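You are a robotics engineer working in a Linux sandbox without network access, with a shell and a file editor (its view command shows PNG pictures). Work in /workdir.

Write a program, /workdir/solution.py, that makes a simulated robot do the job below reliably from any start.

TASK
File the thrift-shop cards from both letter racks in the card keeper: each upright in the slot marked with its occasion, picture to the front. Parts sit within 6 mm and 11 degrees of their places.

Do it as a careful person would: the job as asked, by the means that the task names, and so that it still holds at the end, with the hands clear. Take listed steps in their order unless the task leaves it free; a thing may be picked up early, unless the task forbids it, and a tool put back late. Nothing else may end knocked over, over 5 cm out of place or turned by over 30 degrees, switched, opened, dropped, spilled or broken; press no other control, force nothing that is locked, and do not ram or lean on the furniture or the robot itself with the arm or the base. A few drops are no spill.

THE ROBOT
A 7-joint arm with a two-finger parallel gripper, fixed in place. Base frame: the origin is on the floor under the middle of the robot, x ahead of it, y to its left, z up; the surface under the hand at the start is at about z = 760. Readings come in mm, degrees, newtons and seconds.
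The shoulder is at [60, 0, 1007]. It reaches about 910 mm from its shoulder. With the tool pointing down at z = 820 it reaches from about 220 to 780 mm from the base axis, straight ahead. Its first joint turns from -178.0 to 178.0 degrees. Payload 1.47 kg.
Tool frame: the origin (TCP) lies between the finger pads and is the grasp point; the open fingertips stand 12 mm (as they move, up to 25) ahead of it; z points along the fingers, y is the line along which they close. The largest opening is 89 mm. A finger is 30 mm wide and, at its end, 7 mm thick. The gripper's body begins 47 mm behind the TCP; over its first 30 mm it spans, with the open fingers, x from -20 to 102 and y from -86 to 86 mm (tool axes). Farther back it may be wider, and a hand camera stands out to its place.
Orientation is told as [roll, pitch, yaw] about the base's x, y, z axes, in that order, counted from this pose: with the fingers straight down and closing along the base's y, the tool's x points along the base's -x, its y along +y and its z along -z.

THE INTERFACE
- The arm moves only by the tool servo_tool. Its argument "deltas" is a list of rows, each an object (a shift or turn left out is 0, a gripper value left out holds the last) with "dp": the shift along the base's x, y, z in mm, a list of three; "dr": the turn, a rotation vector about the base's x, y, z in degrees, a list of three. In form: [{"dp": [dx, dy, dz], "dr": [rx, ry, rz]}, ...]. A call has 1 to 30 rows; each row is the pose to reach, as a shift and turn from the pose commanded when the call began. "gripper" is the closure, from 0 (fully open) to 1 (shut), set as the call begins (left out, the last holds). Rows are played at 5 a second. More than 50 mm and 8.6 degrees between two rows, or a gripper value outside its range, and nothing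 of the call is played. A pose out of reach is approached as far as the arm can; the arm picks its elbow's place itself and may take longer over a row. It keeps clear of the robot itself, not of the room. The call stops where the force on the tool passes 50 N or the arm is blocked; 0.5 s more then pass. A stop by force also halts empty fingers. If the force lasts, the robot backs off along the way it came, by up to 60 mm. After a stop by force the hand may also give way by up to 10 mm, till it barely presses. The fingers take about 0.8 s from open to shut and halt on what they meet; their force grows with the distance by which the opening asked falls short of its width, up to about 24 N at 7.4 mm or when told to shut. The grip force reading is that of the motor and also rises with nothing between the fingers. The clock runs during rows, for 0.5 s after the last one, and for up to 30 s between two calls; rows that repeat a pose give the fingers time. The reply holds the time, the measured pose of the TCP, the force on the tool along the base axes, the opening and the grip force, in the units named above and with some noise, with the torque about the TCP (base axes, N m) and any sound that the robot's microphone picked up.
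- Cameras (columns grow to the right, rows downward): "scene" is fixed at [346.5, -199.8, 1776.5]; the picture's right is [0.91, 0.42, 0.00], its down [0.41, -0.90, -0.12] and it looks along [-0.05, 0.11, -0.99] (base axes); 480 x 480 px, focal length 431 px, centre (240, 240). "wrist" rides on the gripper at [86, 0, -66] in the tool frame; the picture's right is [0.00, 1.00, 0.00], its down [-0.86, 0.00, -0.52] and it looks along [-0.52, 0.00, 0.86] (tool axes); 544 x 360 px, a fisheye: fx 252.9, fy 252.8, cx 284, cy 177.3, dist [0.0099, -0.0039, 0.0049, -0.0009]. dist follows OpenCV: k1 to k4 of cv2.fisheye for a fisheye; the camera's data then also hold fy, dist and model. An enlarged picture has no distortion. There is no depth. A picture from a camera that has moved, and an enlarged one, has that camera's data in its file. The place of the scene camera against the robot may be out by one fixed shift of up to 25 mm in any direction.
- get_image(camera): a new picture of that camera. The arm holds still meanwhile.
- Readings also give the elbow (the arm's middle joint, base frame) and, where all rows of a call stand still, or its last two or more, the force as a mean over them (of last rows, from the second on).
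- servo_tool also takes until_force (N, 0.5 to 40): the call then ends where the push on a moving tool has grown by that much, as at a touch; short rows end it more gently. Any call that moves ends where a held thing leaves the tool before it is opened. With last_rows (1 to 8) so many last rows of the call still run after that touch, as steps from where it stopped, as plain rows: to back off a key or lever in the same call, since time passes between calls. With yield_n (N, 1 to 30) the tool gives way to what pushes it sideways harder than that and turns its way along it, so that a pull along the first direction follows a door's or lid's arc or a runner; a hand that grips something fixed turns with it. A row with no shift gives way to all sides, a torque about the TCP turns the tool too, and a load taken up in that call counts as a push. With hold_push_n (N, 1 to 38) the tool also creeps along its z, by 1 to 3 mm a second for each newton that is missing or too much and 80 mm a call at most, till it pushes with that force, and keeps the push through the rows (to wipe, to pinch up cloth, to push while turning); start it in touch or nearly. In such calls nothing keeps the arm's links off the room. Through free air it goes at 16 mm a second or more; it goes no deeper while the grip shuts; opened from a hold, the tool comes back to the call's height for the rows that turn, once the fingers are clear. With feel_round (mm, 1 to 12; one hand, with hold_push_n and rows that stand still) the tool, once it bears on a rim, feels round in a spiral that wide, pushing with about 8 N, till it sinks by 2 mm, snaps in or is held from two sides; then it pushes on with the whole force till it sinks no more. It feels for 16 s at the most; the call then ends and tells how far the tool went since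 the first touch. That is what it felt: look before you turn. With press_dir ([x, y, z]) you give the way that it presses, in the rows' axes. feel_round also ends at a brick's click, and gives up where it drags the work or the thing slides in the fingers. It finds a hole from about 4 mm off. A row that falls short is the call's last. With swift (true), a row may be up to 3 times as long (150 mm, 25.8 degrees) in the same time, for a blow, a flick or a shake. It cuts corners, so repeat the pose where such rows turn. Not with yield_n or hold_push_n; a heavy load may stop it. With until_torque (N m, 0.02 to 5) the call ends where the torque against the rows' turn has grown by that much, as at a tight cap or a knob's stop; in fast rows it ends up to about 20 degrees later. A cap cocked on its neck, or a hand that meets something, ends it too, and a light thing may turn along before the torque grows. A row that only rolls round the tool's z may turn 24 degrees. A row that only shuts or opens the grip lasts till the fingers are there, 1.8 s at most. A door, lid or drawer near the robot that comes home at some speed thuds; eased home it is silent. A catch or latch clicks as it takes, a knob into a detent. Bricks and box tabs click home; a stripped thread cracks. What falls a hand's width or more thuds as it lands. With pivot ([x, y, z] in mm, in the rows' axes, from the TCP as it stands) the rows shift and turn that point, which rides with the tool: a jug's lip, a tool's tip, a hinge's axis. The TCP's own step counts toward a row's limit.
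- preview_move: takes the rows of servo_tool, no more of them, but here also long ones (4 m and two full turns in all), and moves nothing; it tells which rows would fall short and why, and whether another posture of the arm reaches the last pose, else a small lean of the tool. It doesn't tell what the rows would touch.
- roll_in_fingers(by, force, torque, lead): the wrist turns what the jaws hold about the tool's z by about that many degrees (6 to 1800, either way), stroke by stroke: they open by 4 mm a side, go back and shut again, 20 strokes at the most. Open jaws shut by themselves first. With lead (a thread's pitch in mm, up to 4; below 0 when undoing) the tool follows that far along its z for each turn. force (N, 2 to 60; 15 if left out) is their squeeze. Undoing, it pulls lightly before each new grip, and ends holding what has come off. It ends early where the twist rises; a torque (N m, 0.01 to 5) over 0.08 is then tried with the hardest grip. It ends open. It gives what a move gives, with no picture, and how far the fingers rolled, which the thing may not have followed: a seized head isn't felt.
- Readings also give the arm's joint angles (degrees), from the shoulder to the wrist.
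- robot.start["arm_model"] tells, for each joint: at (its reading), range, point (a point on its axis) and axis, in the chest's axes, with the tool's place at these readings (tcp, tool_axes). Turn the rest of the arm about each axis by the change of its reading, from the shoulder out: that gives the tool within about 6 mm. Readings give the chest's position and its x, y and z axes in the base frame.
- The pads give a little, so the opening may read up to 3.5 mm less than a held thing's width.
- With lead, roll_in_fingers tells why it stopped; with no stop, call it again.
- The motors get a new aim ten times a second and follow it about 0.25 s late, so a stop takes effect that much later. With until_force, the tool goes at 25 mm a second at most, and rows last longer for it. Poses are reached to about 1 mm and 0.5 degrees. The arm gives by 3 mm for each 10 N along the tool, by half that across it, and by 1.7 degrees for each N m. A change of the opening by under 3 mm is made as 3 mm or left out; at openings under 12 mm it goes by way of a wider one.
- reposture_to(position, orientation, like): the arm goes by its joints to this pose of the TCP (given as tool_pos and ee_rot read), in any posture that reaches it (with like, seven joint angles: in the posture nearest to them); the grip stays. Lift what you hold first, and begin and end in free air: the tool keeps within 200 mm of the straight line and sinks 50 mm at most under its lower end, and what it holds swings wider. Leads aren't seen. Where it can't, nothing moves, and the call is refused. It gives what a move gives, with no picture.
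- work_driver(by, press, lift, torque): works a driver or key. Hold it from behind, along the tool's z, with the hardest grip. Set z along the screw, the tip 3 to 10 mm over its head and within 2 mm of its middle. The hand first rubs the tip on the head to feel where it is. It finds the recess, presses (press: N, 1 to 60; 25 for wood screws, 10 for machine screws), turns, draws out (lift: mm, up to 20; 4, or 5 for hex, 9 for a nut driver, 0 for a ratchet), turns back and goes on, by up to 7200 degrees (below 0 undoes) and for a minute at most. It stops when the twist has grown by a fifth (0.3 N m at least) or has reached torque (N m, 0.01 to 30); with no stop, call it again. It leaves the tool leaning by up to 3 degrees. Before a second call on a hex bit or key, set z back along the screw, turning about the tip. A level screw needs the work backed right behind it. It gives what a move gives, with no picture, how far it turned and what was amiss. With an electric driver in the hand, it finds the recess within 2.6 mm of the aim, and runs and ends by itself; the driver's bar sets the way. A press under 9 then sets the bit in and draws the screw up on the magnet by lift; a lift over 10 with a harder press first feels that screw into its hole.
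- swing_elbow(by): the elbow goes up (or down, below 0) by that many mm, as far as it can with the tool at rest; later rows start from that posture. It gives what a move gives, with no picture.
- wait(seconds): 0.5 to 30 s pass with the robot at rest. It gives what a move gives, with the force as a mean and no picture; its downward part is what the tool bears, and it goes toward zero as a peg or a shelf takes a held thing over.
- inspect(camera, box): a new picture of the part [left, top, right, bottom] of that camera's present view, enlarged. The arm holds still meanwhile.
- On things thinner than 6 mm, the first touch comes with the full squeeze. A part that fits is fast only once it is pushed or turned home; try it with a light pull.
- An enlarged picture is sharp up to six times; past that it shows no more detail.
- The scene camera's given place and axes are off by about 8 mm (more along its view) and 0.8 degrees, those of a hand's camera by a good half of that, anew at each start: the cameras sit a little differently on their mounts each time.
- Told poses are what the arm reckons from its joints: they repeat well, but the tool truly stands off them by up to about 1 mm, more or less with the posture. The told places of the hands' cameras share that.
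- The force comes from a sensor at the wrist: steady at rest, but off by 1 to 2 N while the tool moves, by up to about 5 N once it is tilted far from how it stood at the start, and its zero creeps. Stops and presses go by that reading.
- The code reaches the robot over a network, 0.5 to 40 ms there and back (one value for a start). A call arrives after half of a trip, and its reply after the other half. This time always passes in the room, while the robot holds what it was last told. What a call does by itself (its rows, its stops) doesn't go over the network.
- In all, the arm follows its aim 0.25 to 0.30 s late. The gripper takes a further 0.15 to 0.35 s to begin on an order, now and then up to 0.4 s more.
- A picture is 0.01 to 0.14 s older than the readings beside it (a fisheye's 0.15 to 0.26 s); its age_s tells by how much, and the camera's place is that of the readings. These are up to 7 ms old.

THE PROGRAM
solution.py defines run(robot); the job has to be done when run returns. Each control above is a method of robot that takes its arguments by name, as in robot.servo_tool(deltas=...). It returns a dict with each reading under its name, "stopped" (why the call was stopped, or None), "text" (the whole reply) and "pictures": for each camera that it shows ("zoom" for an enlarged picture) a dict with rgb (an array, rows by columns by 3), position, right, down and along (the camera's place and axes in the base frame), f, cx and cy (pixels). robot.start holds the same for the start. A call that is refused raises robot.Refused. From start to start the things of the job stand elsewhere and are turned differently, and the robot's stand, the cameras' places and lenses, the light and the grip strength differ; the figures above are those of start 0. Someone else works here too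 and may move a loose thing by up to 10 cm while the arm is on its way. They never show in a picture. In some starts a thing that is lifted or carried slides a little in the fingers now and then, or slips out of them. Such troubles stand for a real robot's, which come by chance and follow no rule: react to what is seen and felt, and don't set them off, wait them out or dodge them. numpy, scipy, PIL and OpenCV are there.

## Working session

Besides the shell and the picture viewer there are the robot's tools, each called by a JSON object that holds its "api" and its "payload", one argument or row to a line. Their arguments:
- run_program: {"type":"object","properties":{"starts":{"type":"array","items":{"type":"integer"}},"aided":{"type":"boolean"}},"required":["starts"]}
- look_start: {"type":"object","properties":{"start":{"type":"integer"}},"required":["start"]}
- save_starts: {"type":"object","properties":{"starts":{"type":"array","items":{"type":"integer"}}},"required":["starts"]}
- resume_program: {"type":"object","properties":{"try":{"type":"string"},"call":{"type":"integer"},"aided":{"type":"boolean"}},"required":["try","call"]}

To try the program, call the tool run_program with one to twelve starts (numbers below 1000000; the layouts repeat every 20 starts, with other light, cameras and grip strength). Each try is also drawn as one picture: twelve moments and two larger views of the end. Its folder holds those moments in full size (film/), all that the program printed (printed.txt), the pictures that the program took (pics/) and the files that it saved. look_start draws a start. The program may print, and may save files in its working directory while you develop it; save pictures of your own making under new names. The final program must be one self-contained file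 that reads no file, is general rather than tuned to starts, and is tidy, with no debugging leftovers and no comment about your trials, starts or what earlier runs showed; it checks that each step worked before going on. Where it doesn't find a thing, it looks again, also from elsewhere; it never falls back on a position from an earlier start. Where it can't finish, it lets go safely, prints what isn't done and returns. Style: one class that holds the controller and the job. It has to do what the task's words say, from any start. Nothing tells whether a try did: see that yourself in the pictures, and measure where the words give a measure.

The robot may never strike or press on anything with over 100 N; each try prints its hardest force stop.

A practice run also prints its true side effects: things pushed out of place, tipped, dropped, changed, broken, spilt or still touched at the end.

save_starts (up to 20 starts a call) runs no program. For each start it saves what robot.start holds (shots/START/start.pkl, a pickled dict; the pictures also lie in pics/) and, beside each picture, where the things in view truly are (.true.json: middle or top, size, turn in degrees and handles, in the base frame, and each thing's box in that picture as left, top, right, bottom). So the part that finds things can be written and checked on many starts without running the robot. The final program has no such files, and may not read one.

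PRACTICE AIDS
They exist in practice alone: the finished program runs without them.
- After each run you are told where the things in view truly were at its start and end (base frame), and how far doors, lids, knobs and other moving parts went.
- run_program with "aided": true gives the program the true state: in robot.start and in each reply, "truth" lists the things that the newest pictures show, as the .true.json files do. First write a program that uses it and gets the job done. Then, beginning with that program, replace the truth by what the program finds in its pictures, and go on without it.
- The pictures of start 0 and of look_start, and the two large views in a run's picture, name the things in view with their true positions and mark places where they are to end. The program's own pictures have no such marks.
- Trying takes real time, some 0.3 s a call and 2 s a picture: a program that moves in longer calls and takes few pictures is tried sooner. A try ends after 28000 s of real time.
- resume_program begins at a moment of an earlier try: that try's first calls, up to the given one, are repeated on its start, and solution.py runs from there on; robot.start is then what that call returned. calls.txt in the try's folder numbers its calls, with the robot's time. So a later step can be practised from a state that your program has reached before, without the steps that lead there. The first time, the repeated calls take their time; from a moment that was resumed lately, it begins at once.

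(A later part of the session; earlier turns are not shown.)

```bash
cd /workdir && ls && cat dev/mk.sh && wc -l dev/main.py && sed -n 1,330p dev/main.py
```

```text
dev
pics
runs
shots
solution.py
start0
summ.py
summ.txt
#!/bin/bash
# mk.sh [final]
cd /workdir
python3 - <<'P'
s=open('dev/main.py').read().replace('#TABLES#\n',open('dev/tables.py').read())
open('dev/built.py','w').write(s)
P
if [ "$1" = final ]; then cp dev/built.py solution.py; else cat dev/built.py dev/wrap.py > solution.py; fi
1169 dev/main.py
"""Files the greeting cards from the letter racks in the card keeper.

The wrist camera is first calibrated on the red arrows of the keeper's labels.
Cards are found by their white edges and named by their faces. Each is pinched
at the top, drawn straight out of its rack and lowered into its slot. A card
that slips is found by its outline and taken up again; where it can't be held
by its top, it is stood on a corner in a free slot and gripped anew.

Poses are 4 x 4 matrices in mm. The axes of a card, a slot or the keeper point
to the back, to the left and up; a card's origin is the middle of its foot.
"""
import itertools

import cv2
import numpy as np
from scipy.optimize import least_squares, linear_sum_assignment
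from scipy.spatial.transform import Rotation

CARD_WIDTH, CARD_HEIGHT = 89.0, 127.0
MIDDLE = np.array([0, 0, CARD_HEIGHT / 2])
CORNERS = MIDDLE + np.array([(0, -1, -1), (0, 1, -1), (0, 1, 1), (0, -1, 1)]) * (0, CARD_WIDTH / 2, CARD_HEIGHT / 2)
RIM = np.linspace(CORNERS, np.roll(CORNERS, -1, 0), 14, axis=1)[:, 1:-1]
SHEET = np.linspace(np.linspace(CORNERS[0], CORNERS[1], 23), np.linspace(CORNERS[3], CORNERS[2], 23), 33).reshape(-1, 3)
FACE = np.array([[(0, left, up) for left in np.arange(-39, 40, 1.5)] for up in np.arange(21, 124, 1.5)])
BACK_MARK = np.linalg.norm(FACE - (0, 0, 28), axis=2) < 5   # where a card's blank back has the maker's mark
TITLE_WIDTH, TITLE_HEIGHT, TITLE_DROP = 80, 12, 15   # a title's box; its middle under the top edge
RACK_TOPS = 132.0 + 6.0 * np.arange(6)   # top edges of racked cards, over the table
RACK_PITCH = 30.0
RACK_SEARCH = 190                        # how far about a place a rack is looked for
RACK_PLACES = ((-40, 280), (0, 330), (-60, 420), (120, 300))   # where to look, behind and beside the keeper
RACK_LEAN = 12.0                         # how far a racked card's top leans back
RACK_DEPTH = 22.0                        # how deep a card stands in a rack's slot

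TABLE_Z = 760.0
KEEPER_HEIGHT = 32.3                     # the labels over the table
KEEPER_DEPTH = 24.3                      # the labels over a slot's floor
SLOT_LENGTH = 96.0
SLOTS = np.array([[30.0 * row - 75, 52.5 * side, -KEEPER_DEPTH] for side in (1, -1) for row in range(6)])
ARROWS = np.array([[back, np.sign(left) * 106.3, 0] for back, left, _ in SLOTS])
OUTLINE = np.array([[back, left, 0] for back in (-93, 93) for left in (-158, 158)], float)
STANCES = (0, 45, 60, 72, 108, 120, 135, 180)   # turns in its own plane at which a card can stand in a slot

FULL_OPENING, PICK_OPENING, RELEASE_OPENING = 89.0, 18.0, 13.0
PAD_SIDE, FINGER_TIP = 14.0, 22.5        # tool x of a pad's side, tool z of a finger's end
GRIP_DEPTH = 11.0                        # the TCP under a card's top edge
GRIPS = ((0, 0), (22, 0), (22, 8), (22, 15), (25, 20))   # mm off the middle, degrees of slant
SURE_MERIT = 5.0                         # a grasp of a fallen card with room and area to spare
DRAW = 45.0                              # the straight pull that frees a card
CARRY_HEIGHT = RACK_TOPS[-1] + 22        # a carried card's foot over the table
SWING_HEIGHT = CARRY_HEIGHT + 140        # the TCP over the table where a held card can turn freely
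REACH = 632.0                            # shoulder to wrist, with a margin
WIDE_VIEWS = ((110, 0), (0, 90), (0, 0), (0, -90), (-70, -70), (-130, 0), (-70, 70))   # behind and beside a place
CLOSE_VIEWS = ((150, 0), (60, 70), (0, -70), (-80, 60), (-150, 0))
TOOL_DOWN = np.diag([-1.0, 1.0, -1.0])
# The hand as prisms open to the back: least x, most x, half width, its growth with the opening, most z.
FINGERS = ((-15, 15, 6.5, 0.5, FINGER_TIP), (-15, 15, 12.5, 0.5, 12), (-15, 15, 19, 0.5, -20))
BODY = ((-8, 8, 38, 0.5, -33), (-8, 8, 53, 0.5, -41), (-30, 30, 53, 0, -46), (-60, 42, 55, 0, -76),
        (0, 108, 22, 0, -52), (-90, 90, 90, 0, -195))

#TABLES#


class CardFiler:
    """The robot's controller and the job."""

    def __init__(self, robot):
        self.robot = robot
        self.reading = robot.start
        self.aim = self.tool()
        self.shoulder = np.add(robot.start["chest position"], robot.start["arm_model"]["point"][1])
        self.lens = robot.start["pictures"]["wrist"]
        self.mount = np.linalg.inv(self.tool()) @ self.told_pose(self.lens)
        self.mount_error = np.eye(4)
        self.keeper = None
        self.slot_of = {}
        self.racks = {}      # for each side, the seats of its rack's slots
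        self.racked = {}     # for each side, the seats that still hold a card
        self.faces = {}
        self.filed = set()
        self.random = np.random.default_rng(0)

    # ---------------------------------------------------------------- geometry

    @staticmethod
    def pose(position=(0, 0, 0), turn=(0, 0, 0)):
        """A pose from a position and a rotation vector in degrees."""
        matrix = np.eye(4)
        matrix[:3, :3] = Rotation.from_rotvec(turn, degrees=True).as_matrix()
        matrix[:3, 3] = position
        return matrix

    @staticmethod
    def apply(pose, points):
        return np.asarray(points, float) @ pose[:3, :3].T + pose[:3, 3]

    @staticmethod
    def spread(poses, points):
        """The points at each of many poses."""
        return np.einsum("nij,...j->n...i", poses[:, :3], np.insert(points, 3, 1, axis=-1))

    @staticmethod
    def unit(vectors):
        return vectors / (np.linalg.norm(vectors, axis=-1, keepdims=True) + 1e-9)

    @staticmethod
    def heading(pose):
        return np.degrees(np.arctan2(pose[1, 0], pose[0, 0]))

    def raised(self, pose, by):
        return self.pose((0, 0, by)) @ pose

    def turned(self, pose, pivot, turn):
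        return self.pose(pivot, turn) @ self.pose(-np.asarray(pivot)) @ pose

    def bearing(self, pose):
        """The direction from the shoulder to a pose, in degrees."""
        x, y, _ = pose[:3, 3] - self.shoulder
        return np.degrees(np.arctan2(y, x))

    def stretch(self, tool):
        """How far the wrist is from the shoulder at this pose of the tool."""
        flange = self.apply(tool, (0, 0, -247)) - self.shoulder
        along = flange @ tool[:3, 2]
        return np.hypot(along, np.sqrt(max(flange @ flange - along ** 2, 0)) - 76)

    def within_reach(self, tool, pivot, reach=REACH):
        """The pose, leant toward the robot about the pivot as far as the reach needs."""
        x, y, _ = pivot - self.shoulder
        axis = np.array([y, -x, 0]) / np.hypot(x, y)
        for lean in range(60):
            leant = self.turned(tool, pivot, axis * lean)
            if self.stretch(leant) <= reach:
                break
        return leant

    def grip_pose(self, side, offset=0, slant=0):
        """The tool in a card's axes, with the camera on its left (1) or right (-1)."""
        upright = self.pose((0, side * offset, CARD_HEIGHT - GRIP_DEPTH), (-side * slant, 0, 0))
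        upright[:3, :3] = upright[:3, :3] @ [[0, side, 0], [side, 0, 0], [0, 0, -1]]
        return upright

    def at_height(self, pose, over_table):
        return self.raised(pose, self.keeper[2, 3] - KEEPER_HEIGHT + over_table - pose[2, 3])

    # ------------------------------------------------------------------ motion

    def tool(self):
        matrix = self.pose(self.reading["tool_pos"])
        matrix[:3, :3] = Rotation.from_euler("xyz", self.reading["ee_rot"], degrees=True).as_matrix() @ TOOL_DOWN
        return matrix

    def path(self, target, step):
        """Poses from the present aim to the target, turning the way the last joint allows."""
        start = self.aim
        spin = (self.heading(target) - self.heading(start) + 180) % 360 - 180
        swing = (self.bearing(target) - self.bearing(start) + 180) % 360 - 180
        joint = self.reading["joint angles"][6] + swing - spin
        if abs(joint) > 180:
            spin += 360 * np.sign(joint)
        rest = start[:3, :3].T @ self.pose(turn=(0, 0, -spin))[:3, :3] @ target[:3, :3]
        rest = Rotation.from_matrix(rest).as_rotvec(degrees=True)
        shift = target[:3, 3] - start[:3, 3]
        count = int(np.ceil(max(np.linalg.norm(shift) / step, (abs(spin) + np.linalg.norm(rest)) / 8, 1)))
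        poses = []
        for share in np.arange(1, count + 1) / count:
            pose = self.pose(turn=(0, 0, spin * share)) @ start @ self.pose(turn=rest * share)
            pose[:3, 3] = start[:3, 3] + shift * share
            poses.append(pose)
        return poses

    def rows(self, poses):
        return [{"dp": (pose[:3, 3] - self.aim[:3, 3]).tolist(),
                 "dr": Rotation.from_matrix(pose[:3, :3] @ self.aim[:3, :3].T).as_rotvec(degrees=True).tolist()}
                for pose in poses]

    def play(self, poses, **options):
        """Plays poses as rows; tells whether nothing stopped them."""
        for first in range(0, len(poses), 22):
            chunk = poses[first:first + 22]
            self.reading = self.robot.servo_tool(deltas=self.rows(chunk), **options)
            self.aim = chunk[-1]
            if self.reading["stopped"] or self.distance(self.aim) > 8:
                self.aim = self.tool()
                return False
        return True

    def distance(self, pose):
        """How far the tool is from a pose, at the TCP or at a held card's foot."""
        points = [(0, 0, 0), (CARD_WIDTH / 2, 0, CARD_HEIGHT)]
        return np.linalg.norm(self.apply(pose, points) - self.apply(self.tool(), points), axis=1).max()

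    def move(self, target, step=40, **options):
        """Goes straight to a pose and comes to rest; tells whether it got there."""
        for _ in range(3):
            if self.play(self.path(target, step) + [target] * 2, **options):
                if self.distance(target) < 1.5:
                    return True
                self.aim = self.tool()
            elif "force" in (self.reading["stopped"] or "") or "left the tool" in (self.reading["stopped"] or ""):
                return False
            step = min(step, 15)
        return self.distance(target) < 4

    def travel(self, target, **options):
        """Takes the empty hand to a pose, passing over the cards."""
        if np.linalg.norm(target[:2, 3] - self.aim[:2, 3]) > 90:
            for end in (self.aim, target):
                rise = TABLE_Z + RACK_TOPS[-1] + 60 - end[2, 3]
                if rise > 0:
                    above = self.raised(end, rise)
                    self.move(self.within_reach(above, self.apply(above, (0, 0, FINGER_TIP))))
        return self.move(target, **options)

    def above(self, tool):
        """The pose over this one at which the hand and a card in it can turn freely."""
        high = self.at_height(tool, SWING_HEIGHT)
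        return self.within_reach(high, high[:3, 3], REACH - 30)

    def reaches(self, *poses):
        """Tells whether the arm can come down from above through these poses."""
        way = self.path(self.above(poses[0]), 40)[::-3][::-1]
        return "would fall short" not in self.robot.preview_move(deltas=self.rows([*way, *poses]))

    def set_opening(self, opening):
        self.play([self.aim] * 4, gripper=1 - opening / FULL_OPENING)

    def holding(self):
        return 0.25 < self.reading["opening"] < 3

    # ----------------------------------------------------------------- pictures

    @staticmethod
    def told_pose(picture):
        matrix = np.eye(4)
        axes = np.stack([picture["right"], picture["down"], picture["along"]], 1)
        matrix[:3, :3] = Rotation.from_matrix(axes).as_matrix()
        matrix[:3, 3] = picture["position"]
        return matrix

    def view(self, picture, error):
        """A picture with its camera's pose and with maps of its whiteness, unlikeness to wood and slopes."""
        rgb = np.asarray(picture["rgb"], np.float32)
        level = np.log(cv2.GaussianBlur(rgb, (0, 0), 0.6) + 10)
        dy, dx = np.gradient(level, axis=(0, 1))
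        slopes = cv2.GaussianBlur(np.dstack([(dx * dx).sum(2), (dx * dy).sum(2), (dy * dy).sum(2)]), (0, 0), 0.8)
        told = self.told_pose(picture)
        return dict(picture, rgb=rgb, level=level, white=level.min(2), cool=level[..., 2] - level[..., 0],
                    slopes=slopes, told=told, pose=told @ error)

    @staticmethod
    def project(view, points):
        local = (np.asarray(points, float) - view["pose"][:3, 3]) @ view["pose"][:3, :3]
        x, y, z = np.moveaxis(local, -1, 0)
        if view.get("model") == "fisheye":
            radius = np.maximum(np.hypot(x, y), 1e-9)
            angle = np.arctan2(radius, z)
            scale = angle * np.polyval([*view["dist"][::-1], 1], angle ** 2) / radius
        else:
            scale = 1 / np.maximum(z, 1e-3)
        return np.stack([view["cx"] + view["f"] * x * scale, view["cy"] + view.get("fy", view["f"]) * y * scale], -1)

    @staticmethod
    def sample(image, pixels):
        """The image at an array of pixel places; its border lasts outward."""
        count, depth = pixels.size // 2, image.shape[2:]
        grid = np.resize(np.clip(pixels, -9, 9999).astype(np.float32) - 0.5, (count // 1000 + 1, 1000, 2))
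        values = cv2.remap(image, grid, None, cv2.INTER_LINEAR, borderMode=cv2.BORDER_REPLICATE)
        return values.reshape(-1, *depth)[:count].reshape(*pixels.shape[:-1], *depth)

    def flatten(self, view, frame, rows, columns, channel="rgb"):
        """The plane z = 0 of a frame as seen in a view: rows along its x, columns along its y."""
        grid = np.stack(np.broadcast_arrays(rows[:, None], columns[None, :], 0), -1)
        return self.sample(view[channel], self.project(view, self.apply(frame, grid)))

    def look(self, points, margin=12):
        """An enlarged wrist picture of these points."""
        pixels = self.project(dict(self.lens, pose=self.tool() @ self.mount @ self.mount_error), points)
        size = np.array(self.lens["rgb"].shape[1::-1])
        low = np.clip(pixels.min(0) - margin, 0, size - 40)
        high = np.clip(pixels.max(0) + margin, low + 40, size)
        reply = self.robot.inspect(camera="wrist", box=[int(edge) for edge in (*low, *high)])
        return self.view(reply["pictures"]["zoom"], self.mount_error)

    def overlook(self, frame, yaw, height, tilt=0):
        """A tool pose from which the camera, above a frame's origin, has that in clear view."""
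        tool = self.pose((0, 0, height), (0, 0, yaw))
        tool[:3, :3] = tool[:3, :3] @ TOOL_DOWN
        tool = tool @ self.pose((0.27 * (height + 66) - 86, 0, 0))
        tool = frame @ self.turned(tool, np.zeros(3), tool[:3, 1] * tilt)
        return self.within_reach(tool, self.apply(tool, (0, 0, FINGER_TIP)))

    # ------------------------------------------------------------------- keeper

    def match_keeper(self, view, centre, headings, span, cell):
        """The best fit of a pale-ended, slotted wooden block: its score and pose."""
        back, left = np.meshgrid(np.arange(-90, 91, cell), np.arange(-156, 157, cell), indexing="ij")
        wood = (abs(left) < 103).astype(np.float32)
        slot = wood * np.exp(-(((back + 90) % 30 - 15) / 3.5) ** 2) * (abs(left) > 5)
        light = (1 - 0.3 * wood - 0.4 * slot).astype(np.float32)
        axis = np.arange(-span, span + 1, cell, dtype=float)
        best = (-1, None)
        for heading in headings:
            frame = self.pose(centre, (0, 0, heading))
            flat = self.flatten(view, frame, axis, axis)
            total = flat.sum(2) + 30
            score = (cv2.matchTemplate(total, light, cv2.TM_CCOEFF_NORMED)
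                     + cv2.matchTemplate((flat[..., 0] - flat[..., 2]) / total, wood, cv2.TM_CCOEFF_NORMED)) / 2
            _, top, _, (column, row) = cv2.minMaxLoc(score)
            if top > best[0]:
                best = (top, frame @ self.pose((axis[row] + 90, axis[column] + 156, 0)))
        return best

    def find_arrows(self, view, keeper, which):
        """Those of the labels' red arrows that show near their places: indices and pixels."""
        axis = np.arange(-11, 11.1, 0.25)
        found, pixels = [], []
        for index in which:
            frame = keeper @ self.pose(ARROWS[index])
            patch = self.flatten(view, frame, axis, axis)
            paper = patch[patch[..., 2] >= np.percentile(patch[..., 2], 75)].mean(0)
            red = (patch / (paper + 1)) @ np.float32([1, -2, 1])
            _, peak, _, (column, row) = cv2.minMaxLoc(cv2.GaussianBlur(red, (0, 0), 4))
            near = np.hypot(axis[:, None] - axis[row], axis[None, :] - axis[column]) < 5
            weight = np.clip(red - 0.4 * peak, 0, None) * near
            if peak > 0.15 and 8 < np.count_nonzero(weight) / 16 < 45 and max(abs(axis[[row, column]])) < 8.5:
                middle = np.array([weight.sum(1) @ axis, weight.sum(0) @ axis, 0]) / weight.sum()
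                found.append(index)
                pixels.append(self.project(view, self.apply(frame, middle)))
        return found, np.reshape(pixels, (-1, 2))
```

```bash
cd /workdir && sed -n 330,760p dev/main.py
```

```text
    def sight_keeper(self, guess, yaw, height, tilt=0, shift=0):
        """Looks at the keeper from above: the view, the keeper's seeming pose and its arrows."""
        self.travel(self.overlook(guess @ self.pose((shift, 0, 0)), yaw, height, tilt))
        view = self.look(self.apply(guess, OUTLINE), margin=25)
        _, seen = self.match_keeper(view, guess[:3, 3], self.heading(guess) + np.arange(-6, 6.1, 1.5), 220, 2)
        return (view, seen, *self.find_arrows(view, seen, range(len(ARROWS))))

    def keeper_guesses(self):
        """Likely poses of the keeper, from the fixed camera and from ever new places of the hand."""
        pictures = self.robot.start["pictures"]
        for bearing in (None, 0, 45, -45, 90):
            if bearing is not None:
                spot = self.pose(turn=(0, 0, bearing)) @ self.pose((450, 0, TABLE_Z))
                self.travel(self.overlook(spot, 180, 360))
                pictures = {name: self.robot.get_image(camera=name)["pictures"][name] for name in pictures}
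            matches = [self.match_keeper(self.view(picture, np.eye(4)), (400, 100, TABLE_Z + KEEPER_HEIGHT),
                                         np.arange(-90, 90, 4.5), 750, 3) for picture in pictures.values()]
            for score, pose in sorted(matches, key=lambda match: -match[0]):
                if score > 0.45:
                    facing = np.cos(np.radians(self.heading(pose) - self.bearing(pose))) > 0
                    yield pose if facing else pose @ self.pose(turn=(0, 0, 180))

    def calibrate(self, guess, sights):
        """Fits the keeper's pose and the camera's true mount to the arrows; tells whether they fit."""
        def poses(values):
            return self.pose(values[:3], values[3:6]), guess @ self.pose(values[6:9], (0, 0, values[9]))

        def misfit(values):
            error, keeper = poses(values)
            arrows = [(self.project(dict(view, pose=view["told"] @ error), self.apply(keeper, ARROWS[found]))
                       - pixels).ravel() for view, _, found, pixels in sights]
            return np.concatenate([*arrows, np.full(16, keeper[2, 3] - KEEPER_HEIGHT - TABLE_Z)])

        fit = least_squares(misfit, np.zeros(10), loss="soft_l1", f_scale=0.5)
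        if np.median(abs(fit.fun)) > 1:
            return False
        self.mount_error, self.keeper = poses(fit.x)
        return True

    def label_print(self, view, index):
        """How much ink lies along a label's word, from its first letter to its last."""
        back, left, _ = ARROWS[index]
        frame = self.keeper @ self.pose((back, np.sign(left) * 131.5, 0), (0, 0, 180))
        view = dict(view, pose=view["told"] @ self.mount_error)
        grey = self.flatten(view, frame, np.arange(-9, 9, 0.25), np.arange(-22.5, 22.5, 0.25))[..., 1]
        paper = np.maximum(cv2.blur(cv2.dilate(grey, np.ones((25, 25))), (25, 25)), 1)
        ink = np.clip(0.85 - grey / paper, 0, None)
        rows = np.nonzero(ink.mean(1) >= 0.25 * ink.mean(1).max())[0]
        word = cv2.resize(ink[rows[0]:rows[-1] + 1], (LABEL_SIZE[1], LABEL_SIZE[0]), interpolation=cv2.INTER_AREA)
        return word / max(word.max(), 1e-6)

    @staticmethod
    def decode(digits, shape):
        return np.array([int(digit, 16) for digit in digits], float).reshape(shape) / 15

    @staticmethod
    def likeness(one, other):
        one, other = one - one.mean(), other - other.mean()
        return (one * other).sum() / (np.linalg.norm(one) * np.linalg.norm(other) + 1e-9)

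    def read_labels(self, views):
        """Gives each occasion the slot whose label names it; tells whether all could be read."""
        names = list(LABELS)
        prints = [[self.label_print(view, index) for view in views] for index in range(len(SLOTS))]
        scores = np.array([[max(self.likeness(seen, self.decode(LABELS[name], LABEL_SIZE)) for seen in label)
                            for label in prints] for name in names])
        rows, slots = linear_sum_assignment(-scores)
        self.slot_of = {names[row]: slot for row, slot in zip(rows, slots)}
        return scores[rows, slots].min() > 0.4

    def find_keeper(self):
        """Finds the keeper, calibrates the camera on it and reads its labels."""
        self.set_opening(FULL_OPENING)
        for guess in self.keeper_guesses():
            turn = 1 if self.reading["joint angles"][6] > 0 else -1
            sights = []
            for yaw, height, tilt, shift in ((90, 270, 0, -70), (90, 190, 0, 60), (180, 200, 0, 0),
                                             (270, 270, 0, -70), (270, 190, 0, 60), (270, 220, 20, 0)):
                sight = self.sight_keeper(guess, turn * yaw, height, tilt, shift)
                if len(sight[2]) >= 6:
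                    sights.append(sight)
                    guess = sight[1]
                elif not sights:
                    break
            if len(sights) >= 4 and self.calibrate(guess, sights) and self.read_labels([s[0] for s in sights]):
                return True
        return False

    def check_keeper(self, side):
        """Updates the keeper's pose from the arrows on one side; tells whether they were there."""
        which = np.nonzero(ARROWS[:, 1] * side > 0)[0]
        guess = self.keeper
        view = self.look(self.apply(guess, ARROWS[which]), margin=20)
        found, pixels = self.find_arrows(view, guess, which)
        if len(found) < 5:
            view = self.look(self.apply(guess, 1.6 * OUTLINE))
            _, guess = self.match_keeper(view, guess[:3, 3], self.heading(guess) + np.arange(-30, 31, 1.5), 300, 2)
            found, pixels = self.find_arrows(view, guess, which)
        if len(found) < 5:
            return False

        def shifted(values):
            return guess @ self.pose((values[0], values[1], 0), (0, 0, values[2]))

        fit = least_squares(lambda values: (self.project(view, self.apply(shifted(values), ARROWS[found]))
                                            - pixels).ravel(), np.zeros(3), loss="soft_l1")
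        self.keeper = shifted(fit.x)
        return True

    # -------------------------------------------------------------------- cards

    @staticmethod
    def soften(contrast):
        return contrast / (abs(contrast) + 0.15)

    def edge_profile(self, view, starts, ends, count, channel="white"):
        """How much like a card's white edge each line is along its length, from -1 to 1."""
        points = starts[:, None] + np.linspace(0, 1, count)[:, None] * (ends - starts)[:, None]
        pixels = self.project(view, points)
        along = pixels[:, -1] - pixels[:, 0]
        across = self.unit(along)[:, ::-1] * (1, -1)
        width = np.maximum(1.2 * view["f"] / np.linalg.norm(points - view["pose"][:3, 3], axis=-1), 2)
        middle, one, other = (self.sample(view[channel], pixels + sign * width[..., None] * across[:, None])
                              for sign in (0, 1, -1))
        return (self.soften(middle - one) + self.soften(middle - other)) / 2

    def edge_map(self, flats, angle, back):
        """How well all views agree on a card's top edge at this angle, about a place this far back."""
        square = np.float32([[0, 0], [0, 100], [100, 0]])
        source = self.apply(self.pose(turn=(0, 0, angle)), np.c_[square - RACK_SEARCH + (back, 0), np.zeros(3)])
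        warp = cv2.getAffineTransform(np.float32(source[:, 1::-1] + len(flats[0]) // 2), square[:, ::-1].copy())
        scores = []
        for flat in flats:
            image = cv2.warpAffine(flat, warp, (2 * RACK_SEARCH + 1,) * 2, borderMode=cv2.BORDER_REPLICATE)
            image = cv2.blur(image, (5, 1))
            ridge = self.soften(image - np.maximum(np.roll(image, 2, 0), np.roll(image, -2, 0)))
            ridge = cv2.dilate(np.maximum(ridge, 0), np.ones((2, 1)))
            scores.append(cv2.blur(ridge, (int(CARD_WIDTH), 1), borderType=cv2.BORDER_CONSTANT))
        return cv2.dilate((np.min(scores, 0) + np.mean(scores, 0)) / 2, np.ones((3, 1)))

    def match_rack(self, views, place):
        """The best fit of a rack's stair of top edges: for each step its score and its middle's pose."""
        axis = np.arange(-RACK_SEARCH - 100, RACK_SEARCH + 101, dtype=float)
        levels = [self.at_height(place, top) for top in RACK_TOPS]
        backs = RACK_PITCH * (np.arange(len(levels)) - (len(levels) - 1) / 2)
        flats = [[self.flatten(view, level, axis, axis, "white") for view in views] for level in levels]
        grid = np.concatenate(np.meshgrid(axis[100:-100], axis[100:-100], 0, indexing="ij"), 2)
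        best = (-1, [])
        for angle in np.arange(-44, 45, 2.0):
            turn = self.pose(turn=(0, 0, angle))
            maps = np.array([self.edge_map(flat, angle, back) for flat, back in zip(flats, backs)])
            offset = abs(self.apply(np.linalg.inv(self.keeper) @ place @ turn, grid))
            total = np.clip(maps - 0.2, 0, None).sum(0) * ((offset[..., 0] > 150) | (offset[..., 1] > 190))
            row, column = np.unravel_index(np.argmax(total), total.shape)
            if total[row, column] > best[0]:
                middle = turn @ self.pose(grid[row, column] - (0.5, 0, 0))
                best = (total[row, column], [(score, level @ middle @ self.pose((back, 0, 0)))
                                             for score, level, back in zip(maps[:, row, column], levels, backs)])
        self.note("rack", np.array([score for score, _ in best[1]]), best[1][0][1])
        return best[1]

    def survey(self, place, side):
        """Looks for a rack about a place: for each step, from the front, its score and its card's top edge."""
        level = self.at_height(place, RACK_TOPS.mean())
        views = []
        for shift in (70, -10, -90):
            self.travel(self.overlook(level @ self.pose((shift, 0, 0)), -90 * side, 170), gripper=0.0)
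            views.append(self.look(self.apply(level, [(-150, 0, 0), (150, 0, 0), (0, -130, 0), (0, 130, 0)])))
        steps = self.match_rack(views, level)
        if max(score for score, _ in steps) > 0.35:
            self.racks[side] = [top @ self.pose((-RACK_LEAN, 0, -CARD_HEIGHT)) for _, top in steps]
            self.racked[side] = [seat for seat, (score, _) in zip(self.racks[side], steps) if score > 0.2]
        return steps

    def fit_card(self, views, top, side, play):
        """Fits a card's top and near side edge, the last view being edge-on: its pose and each view's scores."""
        def lines(values):
            back, left, yaw, lean = values.T
            yaw, lean = np.radians(yaw), np.radians(lean)
            middle = np.stack([back, left, 0 * back], 1)
            half = np.stack([-np.sin(yaw), np.cos(yaw), 0 * yaw], 1) * side * CARD_WIDTH / 2
            down = -np.stack([np.sin(lean) * np.cos(yaw), np.sin(lean) * np.sin(yaw), np.cos(lean)], 1)
            ends = (middle - 0.9 * half, middle + 0.9 * half, middle + half + 2 * down, middle + half + 85 * down)
            return [self.apply(top, end) for end in ends]

        def scores(values):
            a, b, c, d = lines(values)
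            return np.array([[self.edge_profile(view, a, b, 40).mean(1), self.edge_profile(view, c, d, 40).mean(1)]
                             for view in views])

        best = np.zeros(4)
        for edge, first_view, spans, steps in ((0, 0, (play, 0, 4, 0), (0.4, 1, 0.5, 1)),
                                               (0, -1, (1.5, 0, 1, 0), (0.1, 1, 0.2, 1)),
                                               (1, 0, (0, 10, 0, 8), (1, 0.4, 1, 0.2))):
            axes = [np.arange(-span, span + step / 2, step) for span, step in zip(spans, steps)]
            values = best + np.stack(np.meshgrid(*axes), -1).reshape(-1, 4)
            best = values[np.argmax(scores(values)[first_view:, edge].sum(0))]
        card = (top @ self.pose((*best[:2], 0), (0, 0, best[2])) @ self.pose(turn=(0, best[3], 0))
                @ self.pose((0, 0, -CARD_HEIGHT)))
        self.note("fit", best, scores(best[None])[..., 0])
        return card, scores(best[None])[..., 0]

    def top_of(self, card):
        return self.pose(self.apply(card, (0, 0, CARD_HEIGHT)), (0, 0, self.heading(card)))

    def read_title(self, view, card):
        """The occasion that a card's title names and how far left the title lies, or None."""
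        def letters(image):
            return np.float32(image - cv2.blur(image, (61, 1)))

        frame = card @ self.pose((-0.5, 0, CARD_HEIGHT - TITLE_DROP), (0, 90, 0))
        rows, columns = (np.arange(-half, half, 0.25) + 0.125 for half in (TITLE_HEIGHT / 2 + 4, TITLE_WIDTH / 2 + 10))
        face = np.log(self.flatten(view, frame, rows, -columns) + 10).mean(2)
        face = letters(cv2.GaussianBlur(face, (0, 0), 3.5))
        matches = []
        for name, digits in TITLES.items():
            title = cv2.resize(self.decode(digits, TITLE_SIZE), (4 * TITLE_WIDTH, 4 * TITLE_HEIGHT),
                               interpolation=cv2.INTER_CUBIC)
            _, score, _, (column, _) = cv2.minMaxLoc(cv2.matchTemplate(face, letters(title), cv2.TM_CCOEFF_NORMED))
            matches.append((score, name, 10 - column / 4))
        (score, name, left), (rival, _, _) = sorted(matches, reverse=True)[:2]
        self.note("title", name, np.array([score, rival, left]))
        return (name, left) if score > max(0.55, rival + 0.08) else None

    def find_pinch(self):
        """Where the held card's white top edge passes between the black fingers, or None."""
        tool = self.tool()
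        line = np.linspace(*self.apply(tool, [(PAD_SIDE, 0, FINGER_TIP - 4), (PAD_SIDE, 0, -20)]), 154)
        view = self.look(line, margin=30)
        shifts = np.arange(-2.5, 2.6, 0.1)[:, None, None] * tool[:3, 1]
        white = cv2.blur(self.sample(view["white"], self.project(view, line + shifts)), (1, 7)).max(0)
        drop = np.convolve(white, np.repeat([-1, 1], 4) / 4, "valid")
        self.note("pinch", drop.max())
        return line[np.argmax(drop) + 4] if drop.max() > 0.3 else None

    def find_foot(self, card, side):
        """Where the held card's side edge ends against the keeper's wood, or None."""
        corner = self.apply(card, (0, side * CARD_WIDTH / 2, 0))
        sight = corner - (self.tool() @ self.mount @ self.mount_error)[:3, 3]
        along = sight * (sight @ card[:3, 2]) / (sight @ sight) - card[:3, 2]
        line = corner + np.linspace(-22, 22, 177)[:, None] * self.unit(along)
        view = self.look(line, margin=15)
        grid = line[:, None] + np.arange(-5, 5.1, 0.15)[:, None] * card[:3, 0]
        cool = cv2.blur(self.sample(view["cool"], self.project(view, grid)), (3, 3))
        cool -= np.percentile(cool, 30, axis=1, keepdims=True)
        peaks = cool[:, 12:-12].max(1)
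        level = (np.percentile(peaks[:40], 25) + np.median(peaks[-12:])) / 2
        run = np.cumsum(self.soften(peaks - min(level, 0.22)))
        end = np.argmax(run)
        self.note("foot", run.max(), end, level)
        if run.max() < 5 or not 16 < end < 165:
            return None
        weight = np.clip(cool[end - 12:end].mean(0) - peaks[end - 12:end].mean() / 2, 0, None)[12:-12]
        return weight @ grid[end, 12:-12] / weight.sum(), view

    def measure_hold(self, grip, side):
        """The tool's pose on the held card as the camera shows it, or None."""
        tool = self.tool()
        pinch, foot = self.find_pinch(), self.find_foot(tool @ np.linalg.inv(grip), side)
        if pinch is None or foot is None:
            return None
        tip, view = foot

        def moved(values):
            slide, twist, skew = values
            return self.pose((0, 0, slide)) @ self.turned(grip, grip[:3, 3], (twist, skew, 0))

        def misfit(values):
            card = tool @ np.linalg.inv(moved(values))
            corner = self.apply(card, (0, side * CARD_WIDTH / 2, 0))
            return [*(self.project(view, corner) - self.project(view, tip)),
                    self.apply(np.linalg.inv(card), pinch)[2] - CARD_HEIGHT]

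        fit = least_squares(misfit, np.zeros(3))
        self.note("hold", fit.x)
        return moved(fit.x)

    def note(self, *items):
        pass

    # ------------------------------------------------------------- fallen cards

    def ground(self, points):
        """The height of what lies under each point: table, keeper, racks or the things behind them."""
        blocks = [(self.keeper, OUTLINE[-1, :2]), (self.keeper @ self.pose((440, 0, 90)), (200, 900))]
        blocks += [(self.raised(seat, RACK_DEPTH), (16, 54)) for rack in self.racks.values() for seat in rack]
        heights = [np.where((abs(self.apply(np.linalg.inv(top), points)[..., :2]) < half).all(-1), top[2, 3], TABLE_Z)
                   for top, half in blocks]
        return np.max(heights, 0)

    def in_view(self, view, points, cards):
        """Which points lie in a view and behind none of these cards."""
        pixels = self.project(view, points)
        seen = ((pixels > 0) & (pixels < view["rgb"].shape[1::-1])).all(-1)
        for card in cards:
            eye, local = (self.apply(np.linalg.inv(card), at) - MIDDLE for at in (view["pose"][:3, 3], points))
            share = eye[0] / (eye[0] - local[..., 0])
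            inside = abs(eye + share[..., None] * (local - eye)) < CORNERS[2] - MIDDLE + 1
            seen &= ~((0 < share) & (share < 1.005) & inside.all(-1))
        return seen

    def rate_lines(self, views, lines, cards):
        """How plainly the views show an edge along each row of points, hidden ones left aside."""
        total, clear = 0, lines[..., 2] > self.ground(lines) - 4
        for view in views:
            pixels = self.project(view, lines)
            x, y = np.moveaxis(self.unit(pixels[..., -1:, :] - pixels[..., :1, :]), -1, 0)
            xx, xy, yy = np.moveaxis(self.sample(view["slopes"], pixels), -1, 0)
            across = xx * y * y - 2 * xy * x * y + yy * x * x
            strength = self.soften(2 * np.sqrt(np.clip(across - 4 * (xx + yy - across), 0, None)))
            total += ((strength - 0.25) * clear * self.in_view(view, lines, cards)).mean(-1)
        return total / len(views)

    def rate_outlines(self, views, poses, cards):
        """How plainly the views show a card's outline at each of many poses."""
        rims = self.spread(poses, RIM)
        return self.rate_lines(views, rims, cards).mean(1) - (rims[..., 2].min((1, 2)) < TABLE_Z - 4)

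    def print_on(self, view, card):
        return self.sample(view["level"], self.project(view, self.apply(card, FACE)))

    def rate_face(self, image, seen, name):
        """How like an occasion's face the seen part of a print is."""
        def pattern(face):
            fine, coarse = (cv2.GaussianBlur(face * seen, (0, 0), size)
                            / (cv2.GaussianBlur(seen, (0, 0), size)[..., None] + 1e-6) for size in (1.2, 4))
            return (fine - coarse) * seen

        padded = np.pad(pattern(image), ((2, 2), (2, 2), (0, 0)))
        return cv2.matchTemplate(padded, pattern(self.faces[name]), cv2.TM_CCORR_NORMED).max() - 0.1

    def rate_back(self, image, seen):
        """How like a blank back with its mark the seen part of a print is."""
        dark, light = (cv2.morphologyEx(image, kind, np.ones((5, 5))).max(2)
                       for kind in (cv2.MORPH_BLACKHAT, cv2.MORPH_TOPHAT))
        tints = np.percentile((image[..., 0] - image[..., 2])[seen], (2, 98))
        clutter = 2 * np.percentile((dark + light)[seen], 95) + max(tints[1] - tints[0] - 0.35, 0)
        return self.soften((dark * seen)[BACK_MARK].max() - clutter)

    def rate_print(self, views, card, name, cards):
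        """How well the views show this occasion's face, or a back, on a card."""
        points = self.apply(card, FACE)
        clear, total, weights = points[..., 2] > self.ground(points) - 4, 0, 0.1
        for view in views:
            slant = self.unit(self.apply(np.linalg.inv(card), view["pose"][:3, 3]) - MIDDLE)[0]
            seen = cv2.erode(np.float32(clear & self.in_view(view, points, cards)), np.ones((5, 5)))
            weight = min(abs(slant), 0.4) * seen.mean() * (1 if slant < 0 else seen[BACK_MARK].mean() / 2)
            if weight > 0.01:
                image = self.print_on(view, card)
                total += weight * (self.rate_face(image, seen[..., None], name) if slant < 0
                                   else self.rate_back(image, seen > 0))
                weights += weight
        return total / weights

    def orient(self, views, card, name, cards):
        """Of the four poses that share a card's outline, the one that suits the print: its score and it."""
        poses = [card] + [card @ self.turned(np.eye(4), MIDDLE, turn) for turn in 180 * np.eye(3)]
        return max(((self.rate_print(views, pose, name, cards), pose) for pose in poses), key=lambda pair: pair[0])

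    def segment_rays(self, view):
        """The sight lines to both ends of a view's longest straight segments."""
        greys = [np.uint8(np.clip(60 * view["level"][..., channel] - 120, 0, 255)) for channel in (0, 2)]
        ends = np.concatenate([cv2.createLineSegmentDetector().detect(grey)[0] for grey in greys]).reshape(-1, 2, 2)
        ends = ends[np.argsort(-np.linalg.norm(ends[:, 1] - ends[:, 0], axis=1))[:200]] + 0.5
        return self.unit(np.insert(ends - (view["cx"], view["cy"]), 2, view["f"], axis=2)) @ view["pose"][:3, :3].T

    def find_lines(self, views, cards):
        """Straight edges in space that two views locate and the rest confirm, as pairs of ends."""
        sights = [(view["pose"][:3, 3], self.segment_rays(view)) for view in views]
        found = []
        for index, (eye, rays) in enumerate(sights):
            eyes = np.concatenate([np.tile(at, (len(seen), 1)) for at, seen in sights[:index] + sights[index + 1:]])
            mates = np.concatenate([seen for _, seen in sights[:index] + sights[index + 1:]])
            normals = np.cross(mates[:, 0], mates[:, 1])
            depths = (normals * (eyes - eye)).sum(1)[:, None] / (np.einsum("aek,bk->abe", rays, normals) + 1e-12)
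            ends = eye + depths[..., None] * rays[:, None]
            miss = np.linalg.norm(self.unit(ends.mean(2) - eyes) - mates.mean(1), axis=-1)
            length = np.linalg.norm(ends[:, :, 1] - ends[:, :, 0], axis=-1)
            likely = ((miss < 0.7 * np.linalg.norm(mates[:, 1] - mates[:, 0], axis=1)) & (12 < length) & (length < 135)
                      & (abs(ends[..., 2] - TABLE_Z - 95) < 100).all(-1))
            ends, segments = ends[likely], np.nonzero(likely)[0]
            scores = self.rate_lines(views, np.linspace(ends[:, 0], ends[:, 1], 10, axis=1)[:, 1:-1], cards)
            order = np.argsort(-scores)
            best = order[np.unique(segments[order], return_index=True)[1]]
            found.append(ends[best[scores[best] > 0.06]])
        return np.concatenate(found)

    def corner_poses(self, lines):
        """The poses of cards that have one of these lines for a side and another for an end."""
        middles, ways = lines.mean(1), self.unit(lines[:, 1] - lines[:, 0])
        side, end = np.nonzero(abs(ways @ ways.T) < 0.07)
        gap = middles[end] - middles[side]
        up, left = (ways[line] * np.sign((gap * ways[line]).sum(1, keepdims=True)) for line in (side, end))
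        back = self.unit(np.cross(up, left))
        poses = np.tile(np.eye(4), (len(gap), 1, 1))
        poses[:, :3, :3] = np.stack([back, np.cross(-up, back), -up], 2)
        local = np.einsum("ni,nij->nj", gap, poses[:, :3, :3])
        poses[:, :3, 3] = middles[side] - up * local[:, 2:] + poses[:, :3, 1] * CARD_WIDTH / 2
        return poses[(abs(local) < (2.5, CARD_WIDTH - 5, CARD_HEIGHT - 5)).all(1)]

    def fit_fallen(self, views, card, name, cards):
        """Fits a pose to a card's outline and print: its score and it."""
        for size in (2.5, 2, 1.5, 1, 0.7, 0.5, 0.3):
            steps = self.random.normal(0, size, (120, 6)) * (self.random.random((120, 6)) < 0.6)
            poses = np.array([card] + [card @ self.pose(MIDDLE + step[:3], step[3:]) @ self.pose(-MIDDLE)
                                       for step in steps])
            outlines = self.rate_outlines(views, poses, cards)
            card = poses[np.argmax(outlines)]
        match, card = self.orient(views, card, name, cards)
        self.note("fallen", self.apply(card, MIDDLE), outlines.max(), match)
        return outlines.max() + match, card

    def look_around(self, point, height, points, shifts):
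        """Pictures of some points from places about one."""
        back, left, _ = self.apply(np.linalg.inv(self.keeper), point)
        level = self.at_height(self.keeper @ self.pose((back, left, 0)), 70)
        yaw = 90 if self.reading["joint angles"][6] > 0 else -90
        views = []
        for shift in shifts:
            self.travel(self.overlook(level @ self.pose((*shift, 0)), yaw, height), gripper=0.0)
            views.append(self.look(points, margin=8))
        return views

    def standing_cards(self, views):
        """The filed and the racked cards, each at the lean that the views show or else at its usual one."""
        cards, leans = [], np.arange(-7, 7.1, 0.5)
        for seats, usual in (([self.slot(name) for name in self.filed], 1), (sum(self.racked.values(), []), 6)):
            for seat in seats:
                pivot = self.apply(seat, (0, 0, RACK_DEPTH / 2))
                poses = np.array([self.turned(seat, pivot, seat[:3, 1] * lean) for lean in leans])
```

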